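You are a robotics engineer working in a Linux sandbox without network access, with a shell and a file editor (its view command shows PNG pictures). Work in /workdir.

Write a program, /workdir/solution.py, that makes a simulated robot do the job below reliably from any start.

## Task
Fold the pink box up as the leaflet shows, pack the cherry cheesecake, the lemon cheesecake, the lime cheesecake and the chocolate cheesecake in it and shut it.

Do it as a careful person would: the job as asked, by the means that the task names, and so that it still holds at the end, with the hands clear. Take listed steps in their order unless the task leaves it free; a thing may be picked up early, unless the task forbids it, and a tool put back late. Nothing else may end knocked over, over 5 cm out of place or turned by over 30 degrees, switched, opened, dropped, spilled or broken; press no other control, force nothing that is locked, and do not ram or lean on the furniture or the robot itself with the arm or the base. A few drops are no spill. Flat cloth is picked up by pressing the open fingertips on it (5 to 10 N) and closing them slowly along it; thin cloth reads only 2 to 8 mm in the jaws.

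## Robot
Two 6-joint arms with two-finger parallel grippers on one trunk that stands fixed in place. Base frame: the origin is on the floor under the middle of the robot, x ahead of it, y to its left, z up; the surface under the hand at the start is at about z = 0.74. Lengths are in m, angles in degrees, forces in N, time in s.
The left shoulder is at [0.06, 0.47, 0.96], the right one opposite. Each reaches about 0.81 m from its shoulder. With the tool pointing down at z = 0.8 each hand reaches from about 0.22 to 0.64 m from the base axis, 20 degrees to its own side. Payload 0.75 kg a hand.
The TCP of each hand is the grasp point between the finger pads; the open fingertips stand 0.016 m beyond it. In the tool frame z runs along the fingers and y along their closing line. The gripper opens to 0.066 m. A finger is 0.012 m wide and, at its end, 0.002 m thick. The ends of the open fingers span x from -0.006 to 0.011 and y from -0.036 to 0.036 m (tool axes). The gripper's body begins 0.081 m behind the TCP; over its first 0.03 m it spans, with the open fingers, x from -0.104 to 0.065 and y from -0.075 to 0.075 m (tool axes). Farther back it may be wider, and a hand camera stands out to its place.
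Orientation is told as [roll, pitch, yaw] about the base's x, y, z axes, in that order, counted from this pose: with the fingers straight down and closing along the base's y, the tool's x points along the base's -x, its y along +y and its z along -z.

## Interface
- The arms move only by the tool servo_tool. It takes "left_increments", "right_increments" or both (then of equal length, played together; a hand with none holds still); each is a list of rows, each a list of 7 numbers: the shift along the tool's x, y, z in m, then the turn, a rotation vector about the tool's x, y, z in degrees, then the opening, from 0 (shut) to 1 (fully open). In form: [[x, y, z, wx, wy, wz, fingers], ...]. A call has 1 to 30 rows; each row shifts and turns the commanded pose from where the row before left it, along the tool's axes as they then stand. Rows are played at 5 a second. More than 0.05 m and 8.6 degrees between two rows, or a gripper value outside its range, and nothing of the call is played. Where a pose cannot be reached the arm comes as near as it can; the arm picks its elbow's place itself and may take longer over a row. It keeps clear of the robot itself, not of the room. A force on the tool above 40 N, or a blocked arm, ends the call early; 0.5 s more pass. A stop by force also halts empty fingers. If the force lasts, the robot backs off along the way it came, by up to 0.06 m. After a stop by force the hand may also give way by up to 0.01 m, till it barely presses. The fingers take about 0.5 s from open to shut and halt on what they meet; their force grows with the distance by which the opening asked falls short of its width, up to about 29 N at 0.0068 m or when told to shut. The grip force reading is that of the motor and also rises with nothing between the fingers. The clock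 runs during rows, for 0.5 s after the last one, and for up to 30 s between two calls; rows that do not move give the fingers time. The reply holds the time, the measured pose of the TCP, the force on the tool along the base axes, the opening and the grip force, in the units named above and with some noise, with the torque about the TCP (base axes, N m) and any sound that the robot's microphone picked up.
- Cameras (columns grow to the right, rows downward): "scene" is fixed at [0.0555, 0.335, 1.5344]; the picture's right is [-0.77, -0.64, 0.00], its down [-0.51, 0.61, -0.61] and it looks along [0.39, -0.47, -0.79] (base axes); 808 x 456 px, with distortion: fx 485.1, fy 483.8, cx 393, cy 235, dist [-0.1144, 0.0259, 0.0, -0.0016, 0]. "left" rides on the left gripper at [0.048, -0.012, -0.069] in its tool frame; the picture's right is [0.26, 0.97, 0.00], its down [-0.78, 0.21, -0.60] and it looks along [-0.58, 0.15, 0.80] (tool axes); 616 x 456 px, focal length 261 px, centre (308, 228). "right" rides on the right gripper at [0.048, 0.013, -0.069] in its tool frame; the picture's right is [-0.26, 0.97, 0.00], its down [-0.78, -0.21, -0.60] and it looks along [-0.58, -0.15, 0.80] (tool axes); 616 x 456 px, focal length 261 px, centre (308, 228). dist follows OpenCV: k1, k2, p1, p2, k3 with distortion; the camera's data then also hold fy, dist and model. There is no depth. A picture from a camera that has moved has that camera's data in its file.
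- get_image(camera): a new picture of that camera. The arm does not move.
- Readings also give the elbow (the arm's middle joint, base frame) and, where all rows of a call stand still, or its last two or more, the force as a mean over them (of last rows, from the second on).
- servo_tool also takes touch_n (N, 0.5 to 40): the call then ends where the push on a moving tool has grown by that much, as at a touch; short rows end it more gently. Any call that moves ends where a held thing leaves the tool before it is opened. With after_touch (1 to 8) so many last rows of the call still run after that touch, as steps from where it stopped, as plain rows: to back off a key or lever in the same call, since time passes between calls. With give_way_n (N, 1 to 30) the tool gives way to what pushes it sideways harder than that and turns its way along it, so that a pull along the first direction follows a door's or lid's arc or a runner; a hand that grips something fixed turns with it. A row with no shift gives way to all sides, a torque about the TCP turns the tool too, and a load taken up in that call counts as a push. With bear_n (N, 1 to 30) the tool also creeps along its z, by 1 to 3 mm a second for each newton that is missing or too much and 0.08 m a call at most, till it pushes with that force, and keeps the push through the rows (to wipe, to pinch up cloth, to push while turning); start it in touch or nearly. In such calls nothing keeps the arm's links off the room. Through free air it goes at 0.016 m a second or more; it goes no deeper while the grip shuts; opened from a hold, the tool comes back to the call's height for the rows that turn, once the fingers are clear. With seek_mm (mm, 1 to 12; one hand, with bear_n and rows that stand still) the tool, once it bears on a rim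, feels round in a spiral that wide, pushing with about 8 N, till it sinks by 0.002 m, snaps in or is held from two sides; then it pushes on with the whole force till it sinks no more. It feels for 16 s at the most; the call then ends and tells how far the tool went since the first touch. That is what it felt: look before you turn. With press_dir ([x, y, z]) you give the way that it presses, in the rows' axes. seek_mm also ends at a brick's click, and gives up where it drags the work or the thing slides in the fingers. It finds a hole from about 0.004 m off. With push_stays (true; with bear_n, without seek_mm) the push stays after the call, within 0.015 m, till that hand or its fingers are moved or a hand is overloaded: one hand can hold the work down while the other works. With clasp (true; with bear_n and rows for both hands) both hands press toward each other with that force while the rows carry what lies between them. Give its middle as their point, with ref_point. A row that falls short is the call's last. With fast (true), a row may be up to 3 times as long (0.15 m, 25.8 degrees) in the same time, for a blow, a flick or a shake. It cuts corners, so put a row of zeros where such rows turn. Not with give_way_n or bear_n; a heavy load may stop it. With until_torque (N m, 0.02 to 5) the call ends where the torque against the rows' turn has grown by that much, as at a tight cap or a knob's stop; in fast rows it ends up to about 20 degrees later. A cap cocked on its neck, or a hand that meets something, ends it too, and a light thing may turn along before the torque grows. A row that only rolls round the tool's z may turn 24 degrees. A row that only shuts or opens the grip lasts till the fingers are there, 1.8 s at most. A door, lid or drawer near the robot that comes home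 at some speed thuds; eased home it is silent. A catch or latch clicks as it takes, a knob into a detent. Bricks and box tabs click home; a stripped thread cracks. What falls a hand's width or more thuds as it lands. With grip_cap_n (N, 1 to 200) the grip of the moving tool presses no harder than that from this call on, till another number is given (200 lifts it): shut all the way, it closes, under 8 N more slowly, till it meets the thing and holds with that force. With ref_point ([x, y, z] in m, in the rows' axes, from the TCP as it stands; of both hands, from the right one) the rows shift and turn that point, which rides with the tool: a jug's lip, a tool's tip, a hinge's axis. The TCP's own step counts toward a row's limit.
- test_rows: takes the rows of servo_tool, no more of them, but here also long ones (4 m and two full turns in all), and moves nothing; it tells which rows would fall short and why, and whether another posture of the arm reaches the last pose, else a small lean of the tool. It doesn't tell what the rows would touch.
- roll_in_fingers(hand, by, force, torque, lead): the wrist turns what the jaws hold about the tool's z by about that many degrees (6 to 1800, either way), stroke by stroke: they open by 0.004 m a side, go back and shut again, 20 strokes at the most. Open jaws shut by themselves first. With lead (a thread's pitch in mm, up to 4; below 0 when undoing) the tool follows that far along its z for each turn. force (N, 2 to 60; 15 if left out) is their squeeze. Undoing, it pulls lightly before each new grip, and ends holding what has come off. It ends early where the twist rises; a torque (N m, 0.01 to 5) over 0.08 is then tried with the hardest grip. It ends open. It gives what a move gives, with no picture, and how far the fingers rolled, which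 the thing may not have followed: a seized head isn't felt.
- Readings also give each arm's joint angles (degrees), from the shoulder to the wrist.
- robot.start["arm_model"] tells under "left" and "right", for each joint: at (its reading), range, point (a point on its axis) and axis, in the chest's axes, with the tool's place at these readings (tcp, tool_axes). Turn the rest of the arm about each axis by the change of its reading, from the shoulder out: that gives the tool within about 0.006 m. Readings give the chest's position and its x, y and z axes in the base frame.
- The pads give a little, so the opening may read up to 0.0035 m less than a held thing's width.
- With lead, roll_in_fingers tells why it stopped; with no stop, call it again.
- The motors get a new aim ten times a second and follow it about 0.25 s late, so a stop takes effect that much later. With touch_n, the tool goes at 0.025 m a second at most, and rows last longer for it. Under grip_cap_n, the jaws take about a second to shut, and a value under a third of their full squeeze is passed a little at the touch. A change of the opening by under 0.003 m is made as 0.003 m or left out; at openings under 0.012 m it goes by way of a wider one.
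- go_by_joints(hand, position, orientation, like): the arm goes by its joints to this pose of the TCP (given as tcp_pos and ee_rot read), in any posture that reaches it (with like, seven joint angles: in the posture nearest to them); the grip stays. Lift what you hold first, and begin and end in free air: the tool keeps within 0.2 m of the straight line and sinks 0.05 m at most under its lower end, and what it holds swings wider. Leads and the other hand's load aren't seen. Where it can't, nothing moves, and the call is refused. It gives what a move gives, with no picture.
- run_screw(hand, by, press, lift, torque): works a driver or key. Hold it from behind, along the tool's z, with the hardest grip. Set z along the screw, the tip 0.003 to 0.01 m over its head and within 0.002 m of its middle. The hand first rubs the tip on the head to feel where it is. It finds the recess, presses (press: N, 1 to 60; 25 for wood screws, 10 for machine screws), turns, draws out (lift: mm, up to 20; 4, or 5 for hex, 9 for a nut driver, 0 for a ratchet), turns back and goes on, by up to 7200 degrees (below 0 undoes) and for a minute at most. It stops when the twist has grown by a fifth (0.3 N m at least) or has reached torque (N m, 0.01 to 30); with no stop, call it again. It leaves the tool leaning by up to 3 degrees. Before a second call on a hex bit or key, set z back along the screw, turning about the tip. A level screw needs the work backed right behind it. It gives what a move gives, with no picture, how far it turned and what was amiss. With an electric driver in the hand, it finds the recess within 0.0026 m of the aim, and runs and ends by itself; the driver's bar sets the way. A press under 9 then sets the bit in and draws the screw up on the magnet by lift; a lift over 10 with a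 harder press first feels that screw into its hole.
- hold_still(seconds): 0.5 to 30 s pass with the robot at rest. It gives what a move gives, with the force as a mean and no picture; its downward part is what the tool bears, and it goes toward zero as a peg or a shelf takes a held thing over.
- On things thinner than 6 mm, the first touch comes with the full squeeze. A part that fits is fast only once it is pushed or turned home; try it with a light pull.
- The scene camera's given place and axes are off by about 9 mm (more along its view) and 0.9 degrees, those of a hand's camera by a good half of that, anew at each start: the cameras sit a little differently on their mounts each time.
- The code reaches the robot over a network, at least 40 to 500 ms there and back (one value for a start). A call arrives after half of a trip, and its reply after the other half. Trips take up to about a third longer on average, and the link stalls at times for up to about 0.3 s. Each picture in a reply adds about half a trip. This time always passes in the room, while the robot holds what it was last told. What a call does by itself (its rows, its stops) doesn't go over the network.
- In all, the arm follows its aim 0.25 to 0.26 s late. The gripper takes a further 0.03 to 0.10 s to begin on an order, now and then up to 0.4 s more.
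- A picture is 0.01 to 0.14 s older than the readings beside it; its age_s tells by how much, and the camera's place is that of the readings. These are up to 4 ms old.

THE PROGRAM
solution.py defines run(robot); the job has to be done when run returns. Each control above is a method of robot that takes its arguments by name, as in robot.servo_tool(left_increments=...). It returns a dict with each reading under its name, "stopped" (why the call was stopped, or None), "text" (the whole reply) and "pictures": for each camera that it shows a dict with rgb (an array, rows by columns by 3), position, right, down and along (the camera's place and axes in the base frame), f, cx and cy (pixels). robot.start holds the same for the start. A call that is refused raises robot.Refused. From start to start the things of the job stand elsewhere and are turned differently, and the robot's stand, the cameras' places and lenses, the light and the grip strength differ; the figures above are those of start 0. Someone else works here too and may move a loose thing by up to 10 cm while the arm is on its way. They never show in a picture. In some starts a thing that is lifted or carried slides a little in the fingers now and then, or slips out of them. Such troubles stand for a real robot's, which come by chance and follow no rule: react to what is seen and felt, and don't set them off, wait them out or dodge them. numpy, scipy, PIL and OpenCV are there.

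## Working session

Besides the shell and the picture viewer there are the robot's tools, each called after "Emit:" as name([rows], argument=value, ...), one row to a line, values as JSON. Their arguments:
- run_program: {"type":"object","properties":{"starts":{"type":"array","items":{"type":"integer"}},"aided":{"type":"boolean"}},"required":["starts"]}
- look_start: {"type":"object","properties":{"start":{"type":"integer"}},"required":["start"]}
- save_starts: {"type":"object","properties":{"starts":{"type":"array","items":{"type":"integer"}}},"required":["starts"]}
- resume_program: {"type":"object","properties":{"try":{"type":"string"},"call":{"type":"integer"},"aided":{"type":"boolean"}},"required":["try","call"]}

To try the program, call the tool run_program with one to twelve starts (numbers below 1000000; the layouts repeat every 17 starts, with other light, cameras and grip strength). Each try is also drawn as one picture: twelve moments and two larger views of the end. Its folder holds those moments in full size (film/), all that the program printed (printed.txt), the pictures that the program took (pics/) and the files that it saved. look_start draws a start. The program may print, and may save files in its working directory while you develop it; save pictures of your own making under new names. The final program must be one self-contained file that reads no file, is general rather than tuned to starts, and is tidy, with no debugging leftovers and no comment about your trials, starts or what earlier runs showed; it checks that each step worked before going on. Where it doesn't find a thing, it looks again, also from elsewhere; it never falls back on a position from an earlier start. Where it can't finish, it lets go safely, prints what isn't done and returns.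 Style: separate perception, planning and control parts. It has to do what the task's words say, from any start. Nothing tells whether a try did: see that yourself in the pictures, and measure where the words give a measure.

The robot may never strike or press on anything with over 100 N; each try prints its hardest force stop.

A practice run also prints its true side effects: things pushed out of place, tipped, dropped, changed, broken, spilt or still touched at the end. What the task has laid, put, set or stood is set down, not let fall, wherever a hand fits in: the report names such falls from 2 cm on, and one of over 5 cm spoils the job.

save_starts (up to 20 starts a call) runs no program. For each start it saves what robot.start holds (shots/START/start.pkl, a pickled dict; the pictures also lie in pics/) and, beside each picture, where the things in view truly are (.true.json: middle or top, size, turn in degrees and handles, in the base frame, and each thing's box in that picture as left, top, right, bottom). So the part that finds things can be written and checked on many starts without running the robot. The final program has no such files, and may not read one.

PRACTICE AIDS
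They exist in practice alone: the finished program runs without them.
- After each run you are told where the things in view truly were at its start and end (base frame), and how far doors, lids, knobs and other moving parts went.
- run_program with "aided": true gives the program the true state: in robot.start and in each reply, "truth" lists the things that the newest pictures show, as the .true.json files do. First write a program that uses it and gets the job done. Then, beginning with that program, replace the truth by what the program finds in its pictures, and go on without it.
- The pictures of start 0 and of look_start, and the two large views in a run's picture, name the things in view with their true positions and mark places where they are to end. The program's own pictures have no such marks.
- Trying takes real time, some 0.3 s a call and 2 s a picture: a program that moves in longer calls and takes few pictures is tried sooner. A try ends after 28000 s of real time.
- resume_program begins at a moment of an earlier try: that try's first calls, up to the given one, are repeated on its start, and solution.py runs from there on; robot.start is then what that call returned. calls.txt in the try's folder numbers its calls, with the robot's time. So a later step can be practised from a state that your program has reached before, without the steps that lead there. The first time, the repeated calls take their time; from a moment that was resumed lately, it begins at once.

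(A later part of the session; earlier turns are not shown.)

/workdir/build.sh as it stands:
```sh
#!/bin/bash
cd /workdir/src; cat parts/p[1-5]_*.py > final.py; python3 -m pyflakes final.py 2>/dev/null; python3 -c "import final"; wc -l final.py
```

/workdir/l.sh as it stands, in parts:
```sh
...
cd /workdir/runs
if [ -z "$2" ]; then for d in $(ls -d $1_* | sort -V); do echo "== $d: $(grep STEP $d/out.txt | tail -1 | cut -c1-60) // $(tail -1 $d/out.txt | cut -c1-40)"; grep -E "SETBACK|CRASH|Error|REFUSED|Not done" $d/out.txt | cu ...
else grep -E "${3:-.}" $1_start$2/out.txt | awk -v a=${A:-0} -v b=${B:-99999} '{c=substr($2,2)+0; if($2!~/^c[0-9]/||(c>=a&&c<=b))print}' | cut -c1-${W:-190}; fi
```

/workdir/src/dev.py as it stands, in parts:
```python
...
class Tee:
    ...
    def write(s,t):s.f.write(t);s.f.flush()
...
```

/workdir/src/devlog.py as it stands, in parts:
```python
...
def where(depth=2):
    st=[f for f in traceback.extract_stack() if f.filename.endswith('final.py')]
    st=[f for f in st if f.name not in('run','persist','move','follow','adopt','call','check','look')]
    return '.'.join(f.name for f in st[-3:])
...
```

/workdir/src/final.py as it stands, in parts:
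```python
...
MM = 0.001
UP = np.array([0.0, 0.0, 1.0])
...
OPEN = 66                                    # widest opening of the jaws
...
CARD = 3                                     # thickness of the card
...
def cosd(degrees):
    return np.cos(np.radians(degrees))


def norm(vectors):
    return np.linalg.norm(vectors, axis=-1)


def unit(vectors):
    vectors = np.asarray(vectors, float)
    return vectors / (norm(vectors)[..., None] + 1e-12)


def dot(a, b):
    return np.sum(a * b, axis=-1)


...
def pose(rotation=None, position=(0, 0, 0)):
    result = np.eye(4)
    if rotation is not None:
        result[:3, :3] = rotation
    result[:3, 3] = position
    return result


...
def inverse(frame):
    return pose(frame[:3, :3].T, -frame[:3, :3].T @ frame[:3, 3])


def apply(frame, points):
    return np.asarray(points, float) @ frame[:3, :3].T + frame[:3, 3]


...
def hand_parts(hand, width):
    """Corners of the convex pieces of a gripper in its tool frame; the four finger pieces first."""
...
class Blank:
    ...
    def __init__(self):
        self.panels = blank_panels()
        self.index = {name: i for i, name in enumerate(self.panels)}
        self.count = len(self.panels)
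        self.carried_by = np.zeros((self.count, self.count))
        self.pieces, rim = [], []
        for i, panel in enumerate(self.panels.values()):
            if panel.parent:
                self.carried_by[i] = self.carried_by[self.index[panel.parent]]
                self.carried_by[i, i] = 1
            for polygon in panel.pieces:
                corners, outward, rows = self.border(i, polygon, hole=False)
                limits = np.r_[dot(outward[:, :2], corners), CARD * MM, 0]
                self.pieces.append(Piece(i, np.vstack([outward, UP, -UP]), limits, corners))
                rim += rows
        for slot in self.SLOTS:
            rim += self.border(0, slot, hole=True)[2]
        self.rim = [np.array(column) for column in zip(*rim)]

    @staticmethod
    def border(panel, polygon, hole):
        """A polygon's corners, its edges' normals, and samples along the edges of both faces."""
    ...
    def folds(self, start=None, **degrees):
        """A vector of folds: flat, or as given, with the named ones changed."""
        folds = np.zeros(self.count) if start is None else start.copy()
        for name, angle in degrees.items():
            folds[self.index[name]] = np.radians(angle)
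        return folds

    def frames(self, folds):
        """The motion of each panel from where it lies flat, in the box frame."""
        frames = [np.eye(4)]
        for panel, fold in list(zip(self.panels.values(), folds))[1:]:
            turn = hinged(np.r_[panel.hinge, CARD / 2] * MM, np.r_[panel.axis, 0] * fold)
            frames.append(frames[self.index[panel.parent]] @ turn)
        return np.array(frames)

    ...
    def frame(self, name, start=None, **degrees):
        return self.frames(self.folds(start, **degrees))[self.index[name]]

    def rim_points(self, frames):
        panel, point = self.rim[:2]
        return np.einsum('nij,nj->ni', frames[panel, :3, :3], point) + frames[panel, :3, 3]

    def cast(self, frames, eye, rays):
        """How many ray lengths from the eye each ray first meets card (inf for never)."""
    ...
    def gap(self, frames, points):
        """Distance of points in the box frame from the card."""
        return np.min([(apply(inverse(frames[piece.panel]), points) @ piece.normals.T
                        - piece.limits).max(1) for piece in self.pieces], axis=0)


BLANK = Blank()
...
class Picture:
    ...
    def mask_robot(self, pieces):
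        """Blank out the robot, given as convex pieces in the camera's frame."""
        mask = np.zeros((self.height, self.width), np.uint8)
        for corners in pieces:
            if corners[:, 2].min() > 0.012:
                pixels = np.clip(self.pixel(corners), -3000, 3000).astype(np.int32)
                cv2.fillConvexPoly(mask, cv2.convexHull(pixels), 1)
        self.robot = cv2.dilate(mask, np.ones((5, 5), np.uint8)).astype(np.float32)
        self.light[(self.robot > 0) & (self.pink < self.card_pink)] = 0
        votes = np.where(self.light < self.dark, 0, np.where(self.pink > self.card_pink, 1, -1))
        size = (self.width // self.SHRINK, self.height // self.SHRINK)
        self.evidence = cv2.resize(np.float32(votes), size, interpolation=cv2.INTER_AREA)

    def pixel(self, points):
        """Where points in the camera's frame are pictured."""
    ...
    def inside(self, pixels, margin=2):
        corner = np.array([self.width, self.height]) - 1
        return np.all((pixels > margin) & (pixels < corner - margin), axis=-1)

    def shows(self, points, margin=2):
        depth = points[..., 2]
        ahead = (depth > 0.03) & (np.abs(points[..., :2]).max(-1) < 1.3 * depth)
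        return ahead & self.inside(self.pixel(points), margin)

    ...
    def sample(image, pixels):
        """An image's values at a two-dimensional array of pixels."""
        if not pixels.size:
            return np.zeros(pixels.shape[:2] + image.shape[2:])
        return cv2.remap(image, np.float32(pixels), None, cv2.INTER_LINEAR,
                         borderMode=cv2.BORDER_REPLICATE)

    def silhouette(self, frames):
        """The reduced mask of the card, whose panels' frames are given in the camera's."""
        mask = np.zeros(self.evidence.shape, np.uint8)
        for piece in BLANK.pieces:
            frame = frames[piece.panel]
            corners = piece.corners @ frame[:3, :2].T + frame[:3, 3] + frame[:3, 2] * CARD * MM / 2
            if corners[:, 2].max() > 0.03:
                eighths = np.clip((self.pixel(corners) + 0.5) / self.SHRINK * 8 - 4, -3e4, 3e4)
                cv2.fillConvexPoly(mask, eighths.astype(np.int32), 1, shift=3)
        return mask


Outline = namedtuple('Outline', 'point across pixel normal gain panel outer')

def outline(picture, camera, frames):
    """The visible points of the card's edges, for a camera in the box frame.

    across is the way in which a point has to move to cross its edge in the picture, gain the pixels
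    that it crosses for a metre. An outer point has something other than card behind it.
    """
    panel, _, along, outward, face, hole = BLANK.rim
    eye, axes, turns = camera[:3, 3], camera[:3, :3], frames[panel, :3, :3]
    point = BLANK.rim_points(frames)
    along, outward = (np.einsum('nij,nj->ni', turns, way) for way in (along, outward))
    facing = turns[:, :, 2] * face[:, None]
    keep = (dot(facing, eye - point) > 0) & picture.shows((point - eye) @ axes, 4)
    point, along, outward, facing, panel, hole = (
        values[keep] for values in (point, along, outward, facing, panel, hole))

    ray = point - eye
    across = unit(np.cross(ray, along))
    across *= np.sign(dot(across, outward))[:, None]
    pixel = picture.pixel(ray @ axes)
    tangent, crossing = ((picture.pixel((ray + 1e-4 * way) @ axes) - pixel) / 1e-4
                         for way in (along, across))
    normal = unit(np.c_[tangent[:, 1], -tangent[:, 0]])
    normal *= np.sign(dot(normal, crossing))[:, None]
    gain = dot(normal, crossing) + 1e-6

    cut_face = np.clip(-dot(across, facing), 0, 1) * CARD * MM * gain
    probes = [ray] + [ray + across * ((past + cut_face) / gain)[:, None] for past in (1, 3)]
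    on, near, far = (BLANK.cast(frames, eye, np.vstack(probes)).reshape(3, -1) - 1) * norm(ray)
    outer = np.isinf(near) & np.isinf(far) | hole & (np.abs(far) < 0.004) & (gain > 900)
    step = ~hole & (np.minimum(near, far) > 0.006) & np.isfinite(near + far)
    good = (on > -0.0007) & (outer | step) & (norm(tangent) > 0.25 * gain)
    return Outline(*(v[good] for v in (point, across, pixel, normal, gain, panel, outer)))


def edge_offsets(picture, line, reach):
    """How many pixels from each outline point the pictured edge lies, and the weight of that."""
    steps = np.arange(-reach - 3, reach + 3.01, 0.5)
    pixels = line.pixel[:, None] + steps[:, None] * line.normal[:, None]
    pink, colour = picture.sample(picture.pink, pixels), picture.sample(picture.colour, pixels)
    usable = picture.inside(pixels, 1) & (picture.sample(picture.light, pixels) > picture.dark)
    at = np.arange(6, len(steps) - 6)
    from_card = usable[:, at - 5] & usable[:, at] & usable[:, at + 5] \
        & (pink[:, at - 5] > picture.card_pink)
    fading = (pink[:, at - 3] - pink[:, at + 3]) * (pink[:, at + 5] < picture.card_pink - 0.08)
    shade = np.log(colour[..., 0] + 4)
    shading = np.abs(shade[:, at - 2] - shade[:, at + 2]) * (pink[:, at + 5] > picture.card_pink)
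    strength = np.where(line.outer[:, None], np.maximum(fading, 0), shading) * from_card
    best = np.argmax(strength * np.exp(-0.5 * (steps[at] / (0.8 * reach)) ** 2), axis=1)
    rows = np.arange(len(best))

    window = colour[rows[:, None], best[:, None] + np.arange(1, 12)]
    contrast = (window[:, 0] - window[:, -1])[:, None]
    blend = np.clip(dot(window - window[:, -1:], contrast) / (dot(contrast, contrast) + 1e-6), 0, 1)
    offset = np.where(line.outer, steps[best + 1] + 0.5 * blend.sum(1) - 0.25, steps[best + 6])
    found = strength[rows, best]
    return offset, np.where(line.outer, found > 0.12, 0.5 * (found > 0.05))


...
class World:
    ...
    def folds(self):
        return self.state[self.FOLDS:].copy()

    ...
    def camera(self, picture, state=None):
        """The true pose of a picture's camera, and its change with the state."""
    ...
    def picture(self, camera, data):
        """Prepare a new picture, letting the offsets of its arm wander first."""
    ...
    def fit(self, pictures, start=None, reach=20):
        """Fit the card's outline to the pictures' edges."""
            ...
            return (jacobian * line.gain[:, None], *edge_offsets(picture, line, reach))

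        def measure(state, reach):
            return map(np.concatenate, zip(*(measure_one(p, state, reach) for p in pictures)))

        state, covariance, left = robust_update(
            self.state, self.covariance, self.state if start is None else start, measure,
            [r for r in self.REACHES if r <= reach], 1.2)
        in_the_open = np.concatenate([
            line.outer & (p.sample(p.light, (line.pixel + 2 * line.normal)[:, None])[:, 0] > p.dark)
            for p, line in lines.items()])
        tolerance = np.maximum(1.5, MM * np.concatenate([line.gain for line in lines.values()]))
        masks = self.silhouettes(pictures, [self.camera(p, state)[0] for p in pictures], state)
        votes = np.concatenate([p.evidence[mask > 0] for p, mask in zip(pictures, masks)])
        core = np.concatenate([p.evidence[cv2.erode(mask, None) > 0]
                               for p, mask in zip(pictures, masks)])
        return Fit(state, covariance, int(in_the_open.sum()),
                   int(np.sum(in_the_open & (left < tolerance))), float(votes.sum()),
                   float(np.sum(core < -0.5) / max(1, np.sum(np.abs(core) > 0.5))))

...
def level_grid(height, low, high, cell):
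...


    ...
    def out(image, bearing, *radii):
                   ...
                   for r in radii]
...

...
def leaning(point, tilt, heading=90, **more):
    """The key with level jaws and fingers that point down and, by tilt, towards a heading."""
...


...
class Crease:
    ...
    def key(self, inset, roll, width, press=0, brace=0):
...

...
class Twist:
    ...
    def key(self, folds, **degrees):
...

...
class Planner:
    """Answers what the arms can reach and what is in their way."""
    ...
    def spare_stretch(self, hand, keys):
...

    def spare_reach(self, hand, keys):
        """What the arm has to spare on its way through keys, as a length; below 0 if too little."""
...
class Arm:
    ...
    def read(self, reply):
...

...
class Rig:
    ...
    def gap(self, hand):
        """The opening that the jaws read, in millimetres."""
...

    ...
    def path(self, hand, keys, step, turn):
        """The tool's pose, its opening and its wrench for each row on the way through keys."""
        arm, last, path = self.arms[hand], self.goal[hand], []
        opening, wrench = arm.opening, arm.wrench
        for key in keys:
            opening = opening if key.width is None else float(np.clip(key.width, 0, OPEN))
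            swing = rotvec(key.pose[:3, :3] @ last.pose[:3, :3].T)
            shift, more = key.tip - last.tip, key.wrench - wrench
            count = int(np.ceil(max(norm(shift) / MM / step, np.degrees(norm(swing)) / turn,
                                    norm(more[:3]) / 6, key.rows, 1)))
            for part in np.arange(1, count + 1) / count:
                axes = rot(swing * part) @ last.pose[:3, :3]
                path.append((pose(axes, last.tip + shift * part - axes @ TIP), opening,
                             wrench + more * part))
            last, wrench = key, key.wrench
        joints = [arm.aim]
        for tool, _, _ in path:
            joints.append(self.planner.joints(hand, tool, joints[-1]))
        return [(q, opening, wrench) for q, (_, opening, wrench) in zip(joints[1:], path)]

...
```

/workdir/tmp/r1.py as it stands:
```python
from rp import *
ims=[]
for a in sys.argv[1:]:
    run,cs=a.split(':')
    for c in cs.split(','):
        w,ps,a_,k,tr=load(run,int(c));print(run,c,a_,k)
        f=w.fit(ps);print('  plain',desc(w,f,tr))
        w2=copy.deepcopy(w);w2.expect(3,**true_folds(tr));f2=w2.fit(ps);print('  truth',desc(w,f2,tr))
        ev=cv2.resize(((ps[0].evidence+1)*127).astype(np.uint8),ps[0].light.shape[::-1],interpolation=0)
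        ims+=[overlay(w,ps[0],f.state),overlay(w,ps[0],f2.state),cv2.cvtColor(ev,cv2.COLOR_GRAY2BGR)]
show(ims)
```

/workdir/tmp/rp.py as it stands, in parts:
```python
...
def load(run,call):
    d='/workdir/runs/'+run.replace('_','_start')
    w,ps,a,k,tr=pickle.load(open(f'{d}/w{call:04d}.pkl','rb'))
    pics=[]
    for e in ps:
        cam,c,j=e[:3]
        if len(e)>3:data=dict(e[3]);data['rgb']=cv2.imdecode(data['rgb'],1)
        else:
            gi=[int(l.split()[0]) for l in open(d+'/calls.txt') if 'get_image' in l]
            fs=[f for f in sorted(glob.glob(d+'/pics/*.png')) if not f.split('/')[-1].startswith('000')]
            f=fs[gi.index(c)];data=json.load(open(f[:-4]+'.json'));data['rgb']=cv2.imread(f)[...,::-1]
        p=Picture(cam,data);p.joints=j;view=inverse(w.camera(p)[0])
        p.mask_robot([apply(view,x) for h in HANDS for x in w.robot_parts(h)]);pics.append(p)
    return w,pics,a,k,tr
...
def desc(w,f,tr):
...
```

View /workdir/tmp/m1.png

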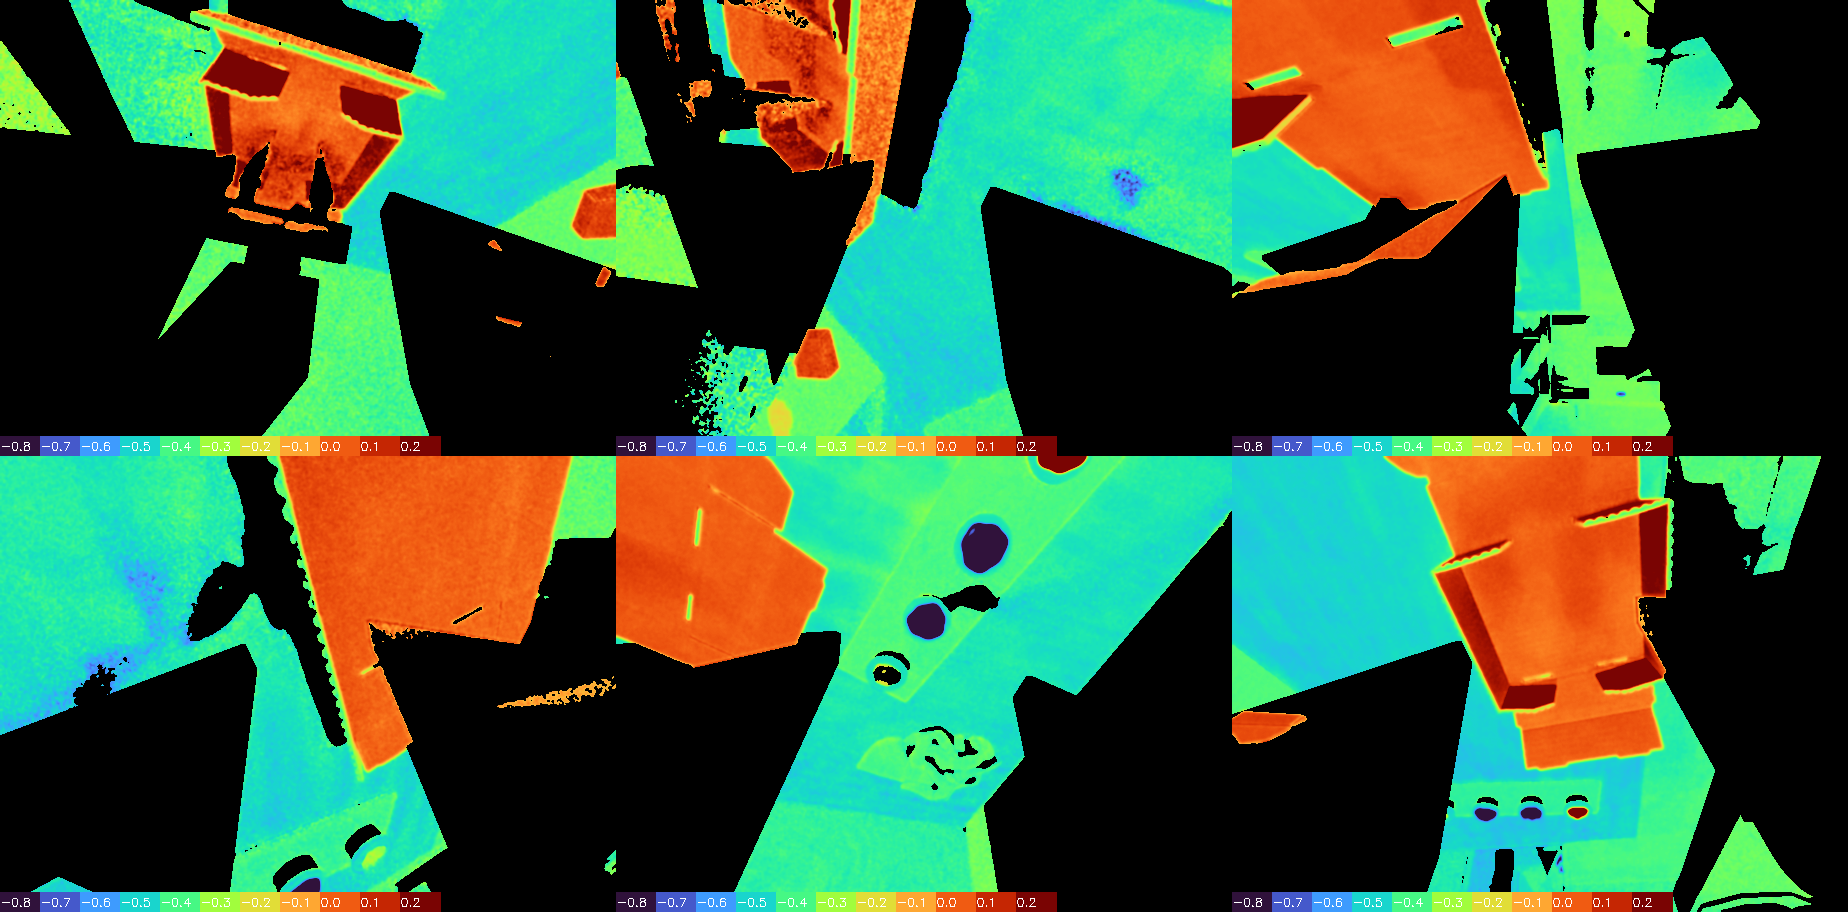

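```bash
cd /workdir && cat > tmp/ed.py <<'E'
import sys,glob
def rep(old,new,count=1):
    hits=[f for f in sorted(glob.glob('/workdir/src/parts/p*.py')) if old in open(f).read()]
    assert len(hits)==1,(len(hits),old[:80])
    s=open(hits[0]).read();assert count==0 or s.count(old)==count,(s.count(old),old[:80]);open(hits[0],'w').write(s.replace(old,new))
def repdef(start,end,new):
    """replace from the line that begins with start up to (not including) end"""
    hits=[f for f in sorted(glob.glob('/workdir/src/parts/p*.py')) if start in open(f).read()]
    assert len(hits)==1,(len(hits),start)
    s=open(hits[0]).read();assert s.count(start)==1,start;a=s.index(start);b=s.index(end,a+len(start));open(hits[0],'w').write(s[:a]+new+s[b:])
E
cd tmp && cat > e1.py <<'E'
from ed import *
rep("""        votes = np.where(self.light < self.dark, 0, np.where(self.pink > self.card_pink, 1, -1))
""","""        lit, pink = self.light > self.dark, self.pink > self.card_pink
        joined = cv2.morphologyEx(np.uint8(lit & pink), cv2.MORPH_CLOSE, np.ones((13, 13), np.uint8))
        other = (self.pink < self.card_pink - 0.05) & (joined == 0)      # not a white cut face
        votes = lit * (1.0 * pink - other)
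""")
rep("""    good = (on > -0.0007) & (outer | step) & (norm(tangent) > 0.25 * gain)
""","""    outer |= step & (cut_face > 3)
    good = (on > -0.0007) & (outer | step) & (norm(tangent) > 0.25 * gain)
""")
rep("An outer point has something other than card behind it.","Beside an outer point there is something that is not pink.")
rep("opening = opening if key.width is None else float(np.clip(key.width, 0, OPEN))","opening = float(np.clip(opening if key.width is None else key.width, 0, OPEN))")
E
python3 e1.py && ../build.sh && cat > r3.py <<'E'
from rp import *
import re
for run in sys.argv[1:]:
    d='/workdir/runs/'+run.replace('_','_start');old={int(l.split()[1][1:]):l for l in open(d+'/out.txt') if '  see ' in l}
    for f in sorted(glob.glob(d+'/w*.pkl')):
        c=int(f[-8:-4]);w,ps,a,k,tr=load(run,c)
        if old[c].split()[3]=='survey':continue
        w0=copy.deepcopy(w);ft=w.fit(ps);print(c,' '.join(old[c].split()[3:8])[-52:].rjust(52),'->',re.sub(r'\] .*\| T','] T',desc(w0,ft,tr)))
E
python3 r3.py 048_12
```

```text
2372 final.py
6                   survey.inspect r ok 184/194 s0.000 -> ok  184/194 s0.000 c4308 E[526 -205 168] T[522 -201 168]
9                survey.search_cakes l ok 60/66 s0.001 -> ok  60/66 s0.000 c1314 E[526 -205 168] T[522 -201 168]
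12                  drag.pin.glance r ok 136/141 s0.003 -> ok  136/141 s0.000 c9707 E[525 -205 168] T[522 -201 168]
20           bring_box.drag.inspect r ok 190/199 s0.000 -> ok  190/199 s0.000 c4340 E[418 -188 173] T[414 -185 174]
22             crease_up.pinch.glance r ok 96/97 s0.001 -> ok  96/97 s0.000 c6086 E[418 -187 173] T[414 -185 174]
32     raise_side.crease_up.inspect r ok 178/211 s0.000 -> ok  178/211 s0.000 c4223 E[412 -188 173] T[407 -185 174]
34           crease_up.pinch.glance r ok 100/102 s0.001 -> ok  100/102 s0.000 c6043 E[411 -188 173] T[407 -185 174]
46     raise_side.crease_up.inspect r ok 147/187 s0.000 -> ok  146/182 s0.000 c4305 E[401 -188 172] T[395 -186 173]
48           crease_up.pinch.glance r ok 108/110 s0.002 -> ok  108/110 s0.000 c5561 E[399 -188 172] T[395 -186 173]
60     raise_side.crease_up.inspect r ok 162/177 s0.000 -> ok  162/177 s0.000 c3866 E[395 -188 172] T[388 -186 173]
62           crease_up.pinch.glance r ok 105/110 s0.000 -> ok  105/110 s0.000 c7673 E[393 -188 173] T[388 -186 173]
71     raise_side.crease_up.inspect r ok 159/181 s0.000 -> ok  159/181 s0.000 c3942 E[397 -188 172] T[391 -186 173]
73           crease_up.pinch.glance r ok 104/109 s0.000 -> ok  104/109 s0.000 c7479 E[396 -188 173] T[391 -186 173]
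82     raise_side.crease_up.inspect r ok 149/175 s0.000 -> ok  149/175 s0.000 c4030 E[403 -188 172] T[397 -186 173]
84           crease_up.pinch.glance r ok 105/112 s0.001 -> ok  105/112 s0.000 c6955 E[402 -189 172] T[397 -186 173]
93     raise_side.crease_up.inspect r ok 183/197 s0.000 -> ok  183/197 s0.000 c3769 E[410 -188 172] T[404 -186 173]
96    bring_box.slide_by_side.glance r ok 68/103 s0.003 -> BAD 70/144 s0.003 c4732 E[412 -189 172] T[404 -186 173]
103  bring_box.slide_by_side.inspect r ok 174/189 s0.001 -> ok  174/189 s0.000 c3601 E[368 -181 182] T[363 -179 183]
105             fold_ears.pin.glance l ok 207/253 s0.000 -> ok  207/253 s0.000 c3252 E[367 -181 183] T[363 -179 183]
109            fold_ears.twist.glance r ok 73/109 s0.002 -> BAD 76/163 s0.001 c3738 E[364 -182 183] T[363 -180 183]
116            fold_ears.twist.glance r ok 75/102 s0.004 -> ok  75/102 s0.003 c4671 E[368 -183 184] T[366 -181 184]
124             fold_ears.pin.glance l ok 141/167 s0.001 -> ok  141/167 s0.000 c3780 E[367 -181 184] T[367 -180 184]
128             fold_ears.twist.glance r ok 86/94 s0.016 -> ok  86/95 s0.016 c3614 E[368 -181 184] T[367 -180 184]
135             fold_ears.twist.glance r ok 62/80 s0.030 -> ok  67/93 s0.004 c3011 E[370 -182 184] T[368 -181 184]
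144                fold_ears.inspect r ok 166/179 s0.011 -> ok  184/211 s0.000 c3218 E[368 -183 183] T[365 -181 183]
146             crease_up.pinch.glance r ok 65/67 s0.005 -> ok  71/76 s0.000 c6750 E[368 -183 183] T[365 -181 183] OFF bR90
155    raise_front.crease_up.inspect r ok 142/151 s0.009 -> ok  164/174 s0.000 c2659 E[368 -195 184] T[365 -192 184] OFF bR90
157             crease_up.pinch.glance r ok 63/64 s0.005 -> ok  67/68 s0.000 c6340 E[368 -193 183] T[365 -192 184] OFF bR90
169    raise_front.crease_up.inspect r ok 139/149 s0.009 -> ok  151/172 s0.000 c2596 E[366 -202 184] T[365 -200 184] OFF bR89
171           raise_front.pin.glance r ok 116/129 s0.006 -> ok  109/147 s0.001 c8752 E[365 -202 184] T[365 -200 184] OFF bR89 I25
175                 raise_front.glance l ok 72/74 s0.002 -> ok  78/87 s0.000 c3828 E[367 -202 184] T[365 -200 184] OFF bR89
180              raise_front.inspect l ok 110/152 s0.017 -> ok  168/185 s0.001 c1531 E[367 -202 184] T[365 -200 184] OFF bR89
182                 roll_front.glance l BAD 39/92 s0.048 -> BAD 39/107 s0.000 c1400 E[367 -202 184] T[365 -200 184] OFF I25 bR89 F39
191                  recover.inspect r ok 141/183 s0.009 -> ok  159/220 s0.001 c3442 E[364 -198 184] T[361 -200 184] OFF bR89 I25 F38
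193             roll_front.pin.glance r ok 97/121 s0.004 -> ok  99/138 s0.000 c8993 E[363 -202 184] T[361 -200 184] OFF bR89 F38 I25
197                 roll_front.glance l BAD 41/96 s0.042 -> BAD 43/113 s0.000 c1422 E[364 -201 185] T[361 -199 184] OFF I25 bR89 F38
```

```bash
cd /workdir/tmp && cat > e1.py <<'E'
from ed import *
rep("""        in_the_open = np.concatenate([
            line.outer & (p.sample(p.light, (line.pixel + 2 * line.normal)[:, None])[:, 0] > p.dark)
            for p, line in lines.items()])
""","""        in_the_open = np.concatenate([
            line.outer & p.lit(line.pixel[:, None] + [[-2.5], [2.5]] * line.normal[:, None]).all(1)
            for p, line in lines.items()])
""")
rep("""    def silhouette(self, frames):""","""    def lit(self, pixels):
        return self.inside(pixels, 1) & (self.sample(self.light, pixels) > self.dark)

    def silhouette(self, frames):""")
rep("usable = picture.inside(pixels, 1) & (picture.sample(picture.light, pixels) > picture.dark)","usable = picture.lit(pixels)")
E
python3 e1.py && ../build.sh; python3 r1.py 048_12:96,109,171
```

```text
2375 final.py
048_12 96 () {}
  plain BAD 69/141 s0.003 c4732 E[412 -189 172] sR82 sL83 | T[404 -186 173]
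  truth ok  58/101 s0.004 c4739 E[409 -188 172] sR82 sL82 | T[404 -186 173]
048_12 109 () {}
  plain BAD 74/161 s0.001 c3738 E[364 -182 183] sR82 sL83 | T[363 -180 183]
  truth ok  76/121 s0.001 c3758 E[366 -182 183] sR82 sL81 | T[363 -180 183]
048_12 171 () {}
  plain ok  108/139 s0.001 c8752 E[365 -202 184] sR83 sL83 bR86 bL91 fR87 fL85 I21 | T[365 -200 184] OFF bR89 I25
  truth ok  130/138 s0.000 c8762 E[367 -201 184] sR82 sL81 bR88 bL89 fR87 fL84 I25 | T[365 -200 184]
```

View /workdir/tmp/m1.png

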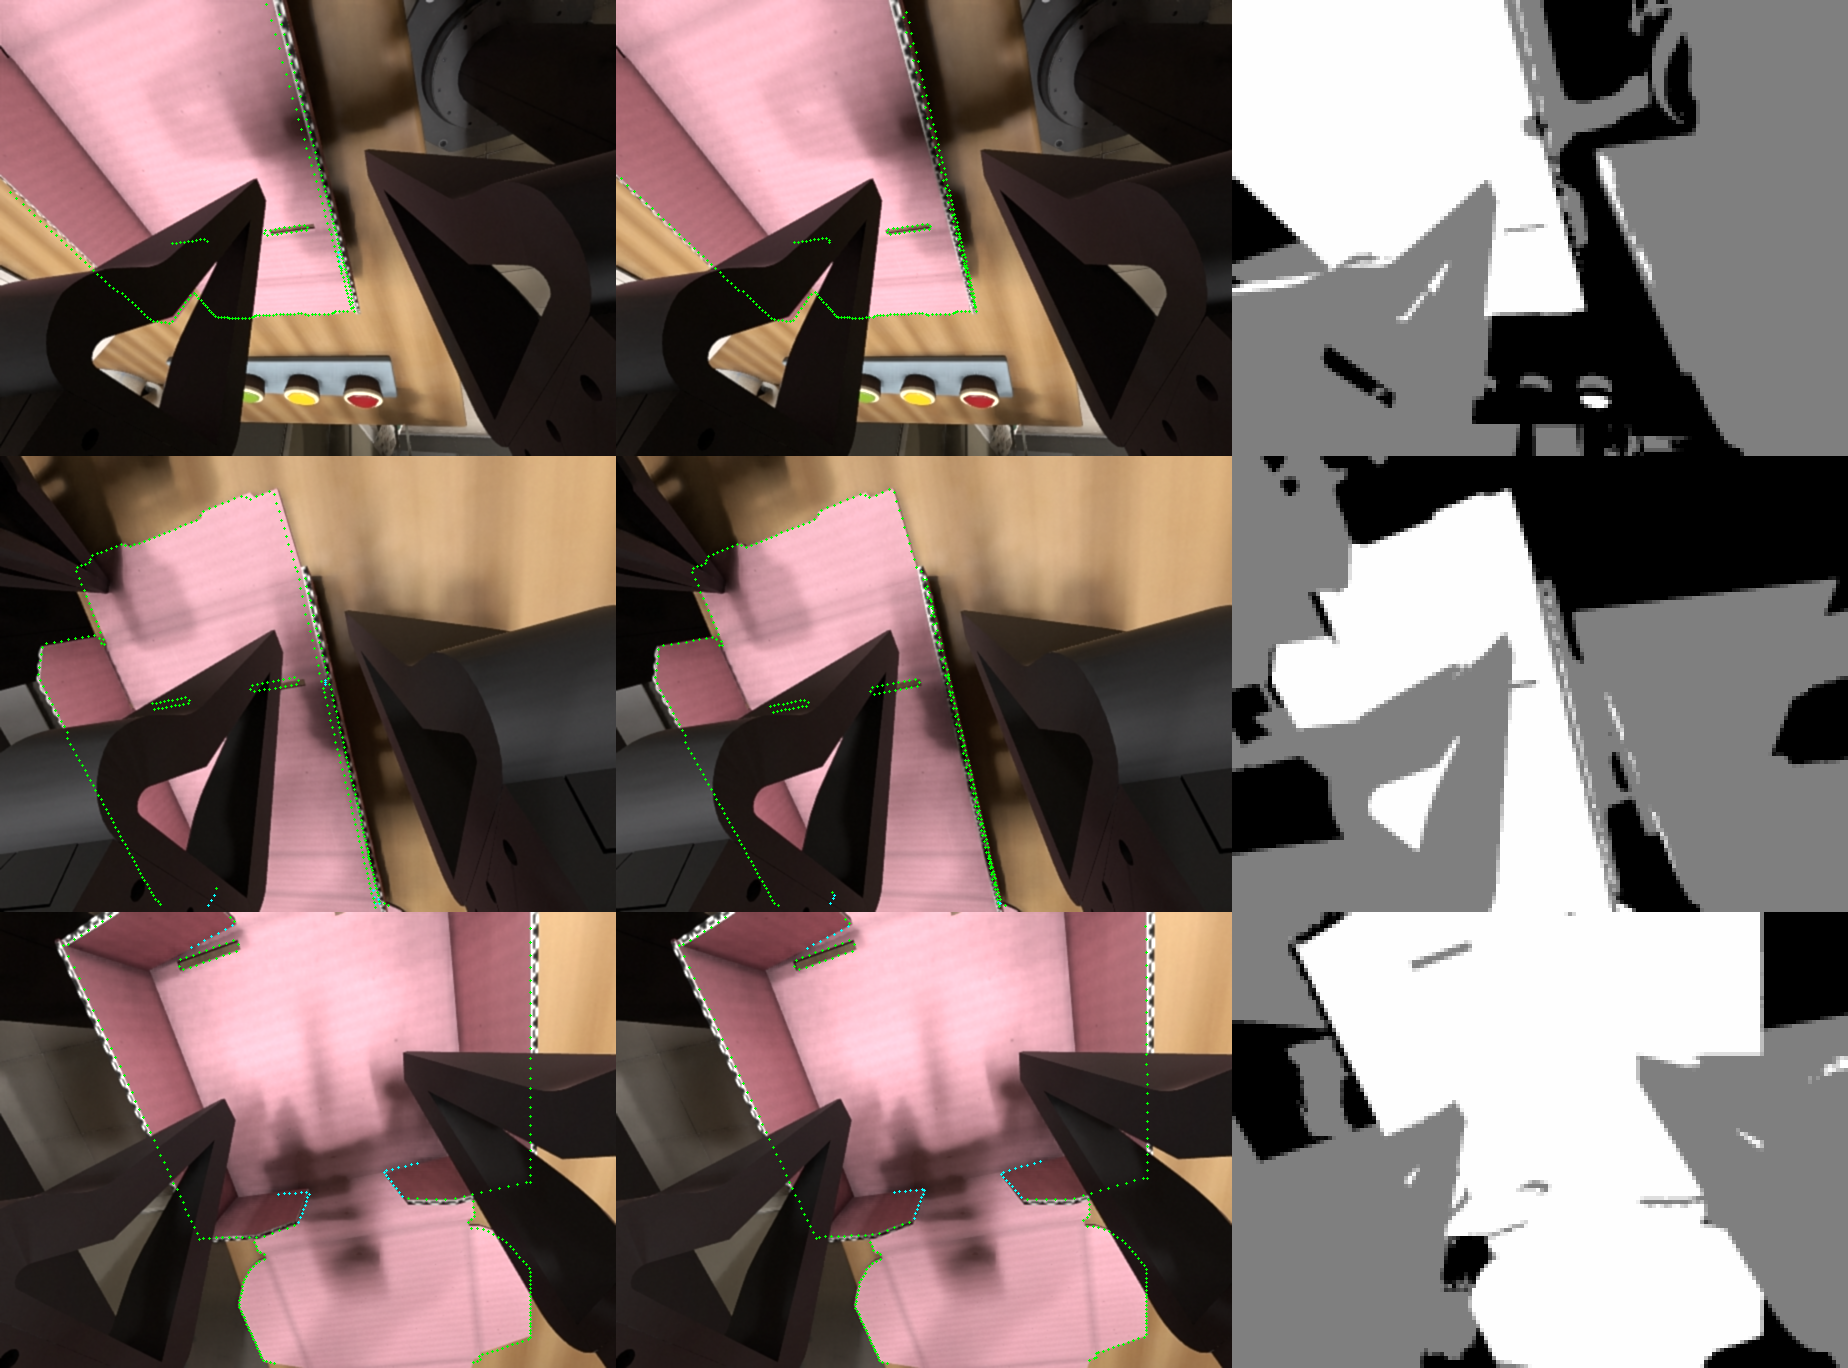

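```bash
cd /workdir/tmp && cat > e1.py <<'E'
from ed import *
repdef("def outline(picture, camera, frames):","def edge_offsets",'''def outline(picture, camera, frames):
    """The visible points of the card's edges, for a camera in the box frame.

    across is the way out of the pink in which a point has to move to cross its edge in the picture,
    gain the pixels that it crosses for a metre. An outer point has the table or a white cut face
    beside it, the others have card that lies farther off.
    """
    panel, _, along, outward, face, hole = BLANK.rim
    eye, axes, turns = camera[:3, 3], camera[:3, :3], frames[panel, :3, :3]
    point = BLANK.rim_points(frames)
    along, outward = (np.einsum('nij,nj->ni', turns, way) for way in (along, outward))
    facing = turns[:, :, 2] * face[:, None]
    faced = dot(facing, eye - point) > 0
    keep = faced | BLANK.is_cut & (dot(outward, eye - point) > 0)
    keep &= picture.shows((point - eye) @ axes, 4)
    point, along, outward, facing, faced, panel, hole, cut = (
        values[keep] for values in (point, along, outward, facing, faced, panel, hole, BLANK.is_cut))

    ray = point - eye
    across = unit(np.cross(ray, along))
    across *= np.sign(np.where(faced, dot(across, outward), -dot(across, facing)))[:, None]
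    pixel = picture.pixel(ray @ axes)
    tangent, crossing = ((picture.pixel((ray + 1e-4 * way) @ axes) - pixel) / 1e-4
                         for way in (along, across))
    normal = unit(np.c_[tangent[:, 1], -tangent[:, 0]])
    normal *= np.sign(dot(normal, crossing))[:, None]
    gain = dot(normal, crossing) + 1e-6

    strip = np.clip(-dot(across, facing), 0, 1) * CARD * MM * gain
    probes = [ray + across * (past / gain)[:, None] for past in (-3, 0, strip + 1, strip + 3)]
    before, on, near, far = (BLANK.cast(frames, eye, np.vstack(probes)).reshape(4, -1) - 1) * norm(ray)
    outer = np.isinf(near) & np.isinf(far) | hole & (np.abs(far) < 0.004) & (gain > 900)
    step = ~hole & (np.minimum(near, far) > 0.006) & np.isfinite(near + far)
    white = cut & ~hole & (strip > 3) & (near > -0.004)
    good = np.where(faced, outer | step | white, white & (before > 0.006))
    good &= (on > -0.0007) & np.isfinite(before) & (norm(tangent) > 0.25 * gain)
    return Outline(*(v[good] for v in (point, across, pixel, normal, gain, panel, outer | white)))


''')
rep("""        self.rim = [np.array(column) for column in zip(*rim)]
""","""        self.rim = [np.array(column) for column in zip(*rim)]
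        beside = self.rim[1] * [1, 1, 0] + self.rim[3] * 0.2 * MM + UP * CARD / 2 * MM
        self.is_cut = self.gap(self.frames(self.folds()), beside) > 0
""")
E
python3 e1.py && ../build.sh; python3 r3.py 048_12 | cut -c1-5,35-; python3 r1.py 048_12:96,109,171
```

```text
2381 final.py
6     r ok 184/194 s0.000 -> ok  184/194 s0.000 c4308 E[526 -205 168] T[522 -201 168]
9    es l ok 60/66 s0.001 -> ok  61/66 s0.000 c1314 E[526 -205 168] T[522 -201 168]
12   e r ok 136/141 s0.003 -> ok  135/138 s0.000 c9707 E[525 -205 168] T[522 -201 168]
20   t r ok 190/199 s0.000 -> ok  190/199 s0.000 c4340 E[418 -188 173] T[414 -185 174]
22   nce r ok 96/97 s0.001 -> ok  96/97 s0.000 c6086 E[418 -187 173] T[414 -185 174]
32   t r ok 178/211 s0.000 -> ok  177/211 s0.000 c4223 E[412 -188 173] T[407 -185 174]
34   e r ok 100/102 s0.001 -> ok  100/102 s0.000 c6043 E[411 -188 173] T[407 -185 174]
46   t r ok 147/187 s0.000 -> ok  146/181 s0.000 c4305 E[401 -188 172] T[395 -186 173]
48   e r ok 108/110 s0.002 -> ok  108/109 s0.000 c5561 E[399 -188 172] T[395 -186 173]
60   t r ok 162/177 s0.000 -> ok  163/175 s0.000 c3866 E[395 -188 172] T[388 -186 173]
62   e r ok 105/110 s0.000 -> ok  106/112 s0.000 c7673 E[393 -188 173] T[388 -186 173]
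71   t r ok 159/181 s0.000 -> ok  159/180 s0.000 c3942 E[397 -188 172] T[391 -186 173]
73   e r ok 104/109 s0.000 -> ok  103/108 s0.000 c7479 E[396 -188 173] T[391 -186 173]
82   t r ok 149/175 s0.000 -> ok  150/173 s0.000 c4030 E[403 -188 172] T[397 -186 173]
84   e r ok 105/112 s0.001 -> ok  105/112 s0.000 c6955 E[402 -189 172] T[397 -186 173]
93   t r ok 183/197 s0.000 -> ok  182/194 s0.000 c3769 E[410 -188 172] T[404 -186 173]
96   ce r ok 68/103 s0.003 -> ok  92/121 s0.007 c4734 E[408 -188 173] T[404 -186 173]
103  ct r ok 174/189 s0.001 -> ok  175/187 s0.000 c3601 E[368 -181 182] T[363 -179 183]
105  ce l ok 207/253 s0.000 -> ok  207/253 s0.000 c3252 E[367 -181 183] T[363 -179 183]
109  nce r ok 73/109 s0.002 -> ok  83/109 s0.001 c3753 E[369 -181 183] T[363 -180 183]
116  nce r ok 75/102 s0.004 -> ok  73/100 s0.003 c4671 E[368 -183 184] T[366 -181 184]
124  ce l ok 141/167 s0.001 -> ok  139/166 s0.000 c3780 E[367 -181 184] T[367 -180 184]
128  ance r ok 86/94 s0.016 -> ok  90/99 s0.015 c3615 E[368 -181 184] T[367 -180 184]
135  ance r ok 62/80 s0.030 -> ok  75/100 s0.004 c3011 E[369 -182 184] T[368 -181 184]
144  ct r ok 166/179 s0.011 -> ok  209/238 s0.000 c3218 E[369 -183 183] T[365 -181 183]
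146  ance r ok 65/67 s0.005 -> ok  76/83 s0.000 c6750 E[369 -183 183] T[365 -181 183] OFF bR90
155  ct r ok 142/151 s0.009 -> ok  181/195 s0.000 c2659 E[368 -195 184] T[365 -192 184] OFF bR90
157  ance r ok 63/64 s0.005 -> ok  71/72 s0.000 c6340 E[368 -193 183] T[365 -192 184] OFF bR90
169  ct r ok 139/149 s0.009 -> ok  163/190 s0.000 c2595 E[366 -203 184] T[365 -200 184] OFF bR89
171  ce r ok 116/129 s0.006 -> ok  114/152 s0.001 c8754 E[365 -202 184] T[365 -200 184] OFF bR89 I25
175  ance l ok 72/74 s0.002 -> ok  81/92 s0.000 c3825 E[367 -202 184] T[365 -200 184] OFF bR89
180  ct l ok 110/152 s0.017 -> ok  183/198 s0.001 c1531 E[367 -202 184] T[365 -200 184] OFF bR89
182  nce l BAD 39/92 s0.048 -> BAD 39/117 s0.000 c1400 E[367 -202 184] T[365 -200 184] OFF I25 bR89 F39
191  ct r ok 141/183 s0.009 -> ok  162/246 s0.000 c3439 E[364 -199 184] T[361 -200 184] OFF I25 F38
193  nce r ok 97/121 s0.004 -> ok  105/147 s0.000 c8988 E[363 -202 184] T[361 -200 184] OFF bR89 F38 I25
197  nce l BAD 41/96 s0.042 -> BAD 41/123 s0.000 c1423 E[364 -201 185] T[361 -199 184] OFF I25 bR89 F38
048_12 96 () {}
  plain ok  92/121 s0.007 c4734 E[408 -188 173] sR82 sL83 | T[404 -186 173]
  truth ok  92/125 s0.006 c4732 E[409 -188 172] sR82 sL82 | T[404 -186 173]
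048_12 109 () {}
  plain ok  83/109 s0.001 c3753 E[369 -181 183] sR82 sL83 | T[363 -180 183]
  truth ok  87/104 s0.001 c3761 E[366 -182 183] sR82 sL80 | T[363 -180 183]
048_12 171 () {}
  plain ok  114/152 s0.001 c8754 E[365 -202 184] sR83 sL83 bR86 bL91 fR87 fL85 I21 | T[365 -200 184] OFF bR89 I25
  truth ok  141/150 s0.000 c8762 E[367 -201 184] sR83 sL81 bR88 bL89 fR88 fL84 I25 | T[365 -200 184]
```

View /workdir/tmp/m1.png

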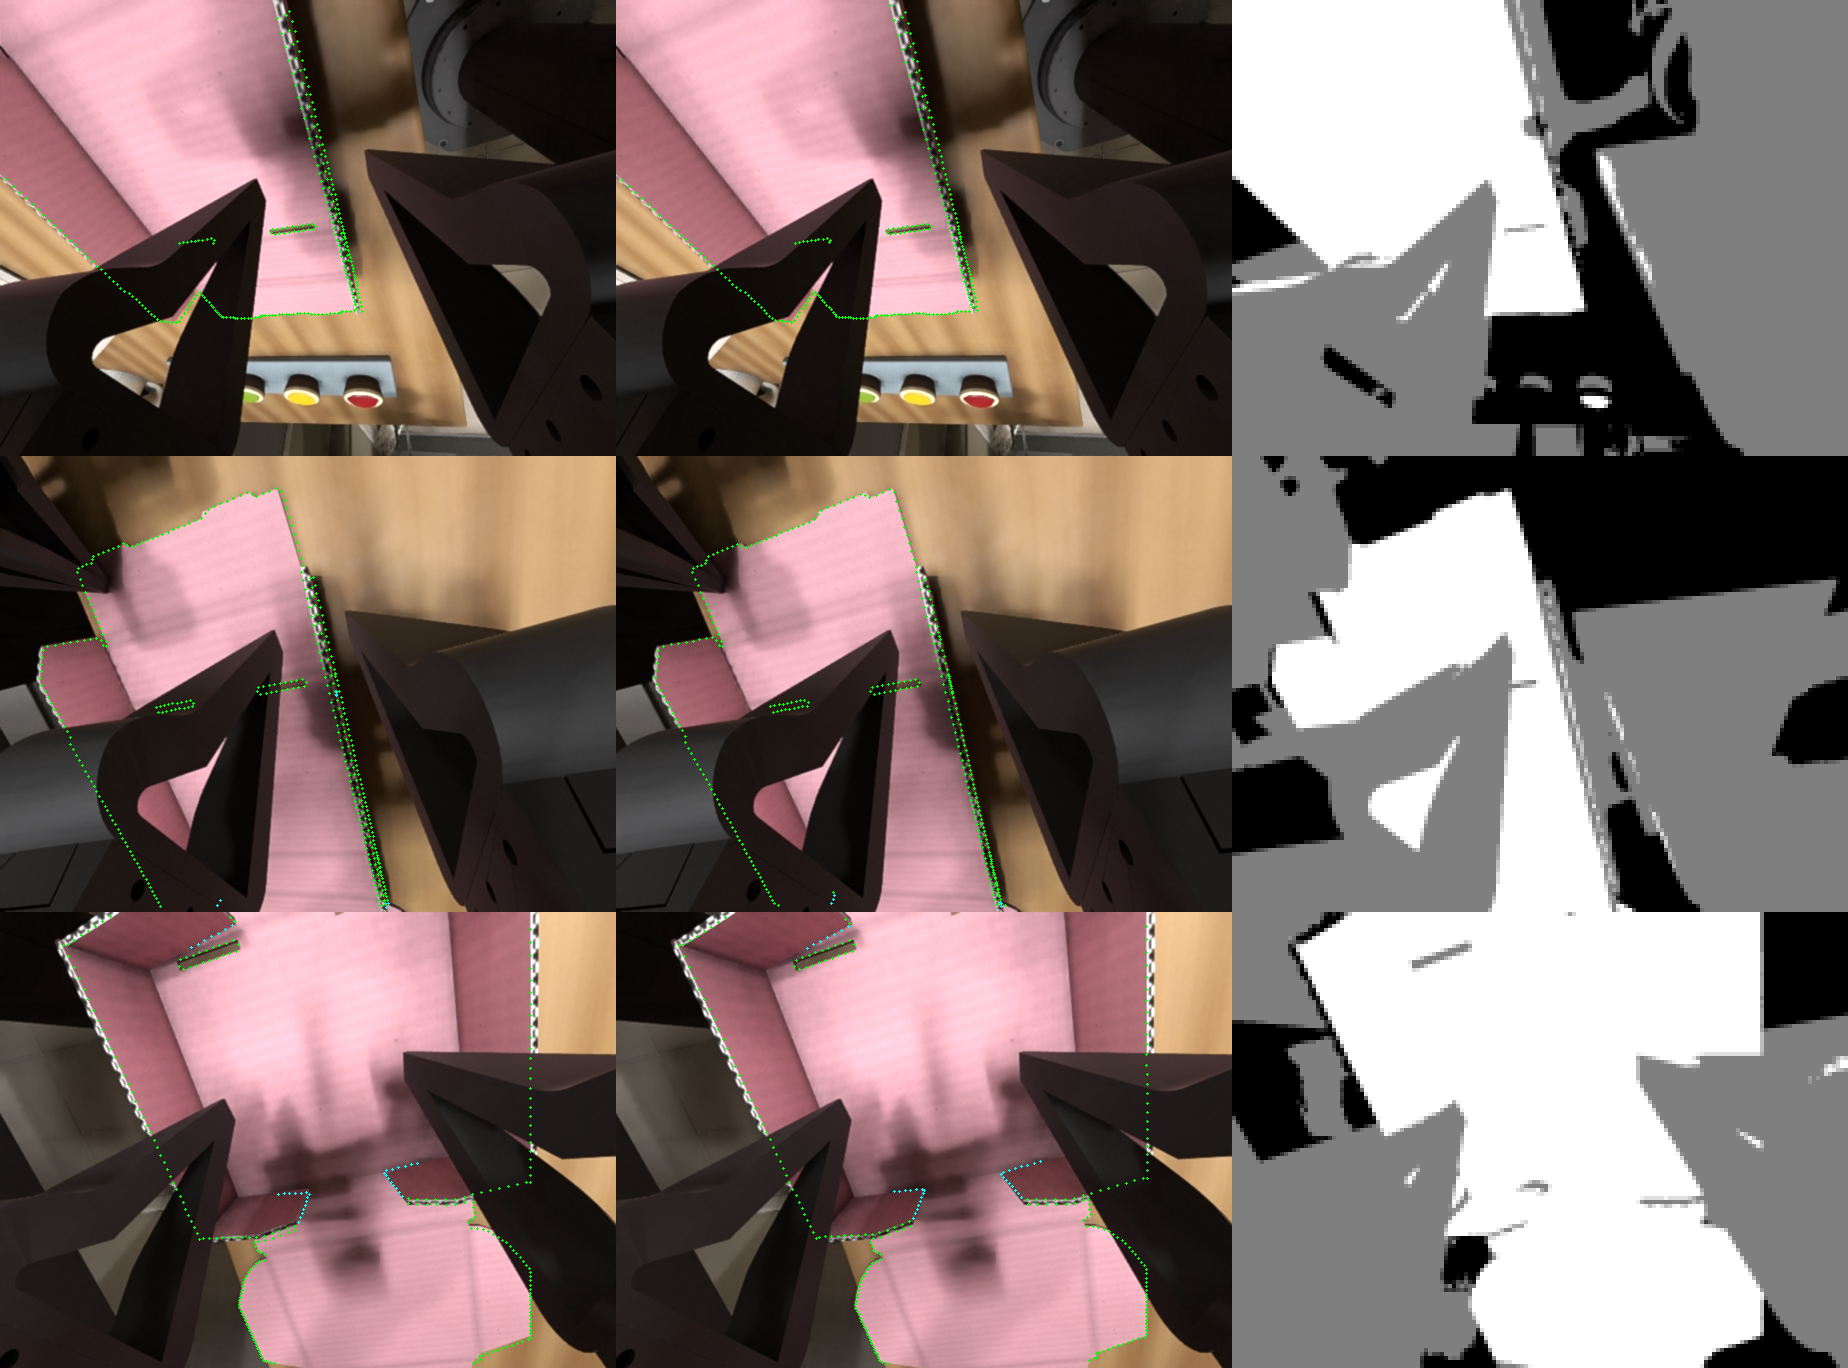

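```bash
cd /workdir/tmp && cat > vw2.py <<'E'
from rp import *
w,ps,a,k,tr=load('048_12',180);p=ps[0];pl=Planner(w)
def cover(hand,key,grid):
    cam=key.pose@w.arms[hand].mount;pts=apply(inverse(cam),grid);ok=True
    for d in ((.028,0,0),(-.028,0,0),(0,.028,0),(0,-.028,0)):
        q=apply(inverse(cam),grid+d);ok=ok&p.shows(q)&(p.sample(p.robot,p.pixel(q))<.5)
    ray=unit(cam[:3,3]-grid);return ok&(ray[...,2]>cosd(50))
for hand,lo,hi,core in(('left',(0.24,-0.08),(0.68,0.27),((.28,0),(.65,.19))),('right',(.2,-.55),(.68,0.05),((.28,-.45),(.6,0)))):
    p.light[:]=100;p.pink[:]=0;p.mask_robot([apply(inverse(w.arms[hand].mount),x) for x in hand_parts(hand,0.066)])
    grid=level_grid(.773,lo,hi,.02);wt=1+4*np.all((grid[...,:2]>core[0])&(grid[...,:2]<core[1]),-1)
    C=[]
    ys=(60,100,140,180,220) if hand=='left' else (-100,-160,-220,-280,-340)
    for x in (300,350,400,450,500):
      for y in ys:
        for z in (930,970,1010):
          for t in (-10,0,10,20):
            for h in ((-110,-90,-70,-45,-20,0) if hand=='left' else (110,90,70,45,20,0,-30,-60)):
                key=leaning((x,y,z),t,h,width=66)
                if pl.spare_stretch(hand,[key])>0.03:C.append(((x,y,z),t,h,key,cover(hand,key,grid)))
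    need=wt*1.;good={}
    for i in range(4):
        for j in np.argsort([-(c[4]*need).sum() for c in C]):
            if j not in good:good[j]=pl.spare_reach(hand,[C[j][3]])>0.008
            if good[j]:break
        c=C[j];need=need*np.where(c[4],.15,1);print(hand,c[:3],'core %.2f'%c[4][wt>1].mean(),'left %.2f'%(need==wt).mean())
E
python3 vw2.py
```

```text
left ((300, 100, 1010), -10, -20) core 0.96 left 0.31
left ((400, 220, 1010), 0, -110) core 0.81 left 0.07
left ((400, 180, 1010), -10, -70) core 0.69 left 0.01
left ((450, 140, 1010), 10, -70) core 0.76 left 0.00
right ((400, -340, 1010), -10, 90) core 0.80 left 0.51
right ((300, -220, 1010), -10, 20) core 0.64 left 0.21
right ((300, -280, 1010), -10, 70) core 0.76 left 0.15
right ((400, -280, 1010), -10, 45) core 0.65 left 0.08
```

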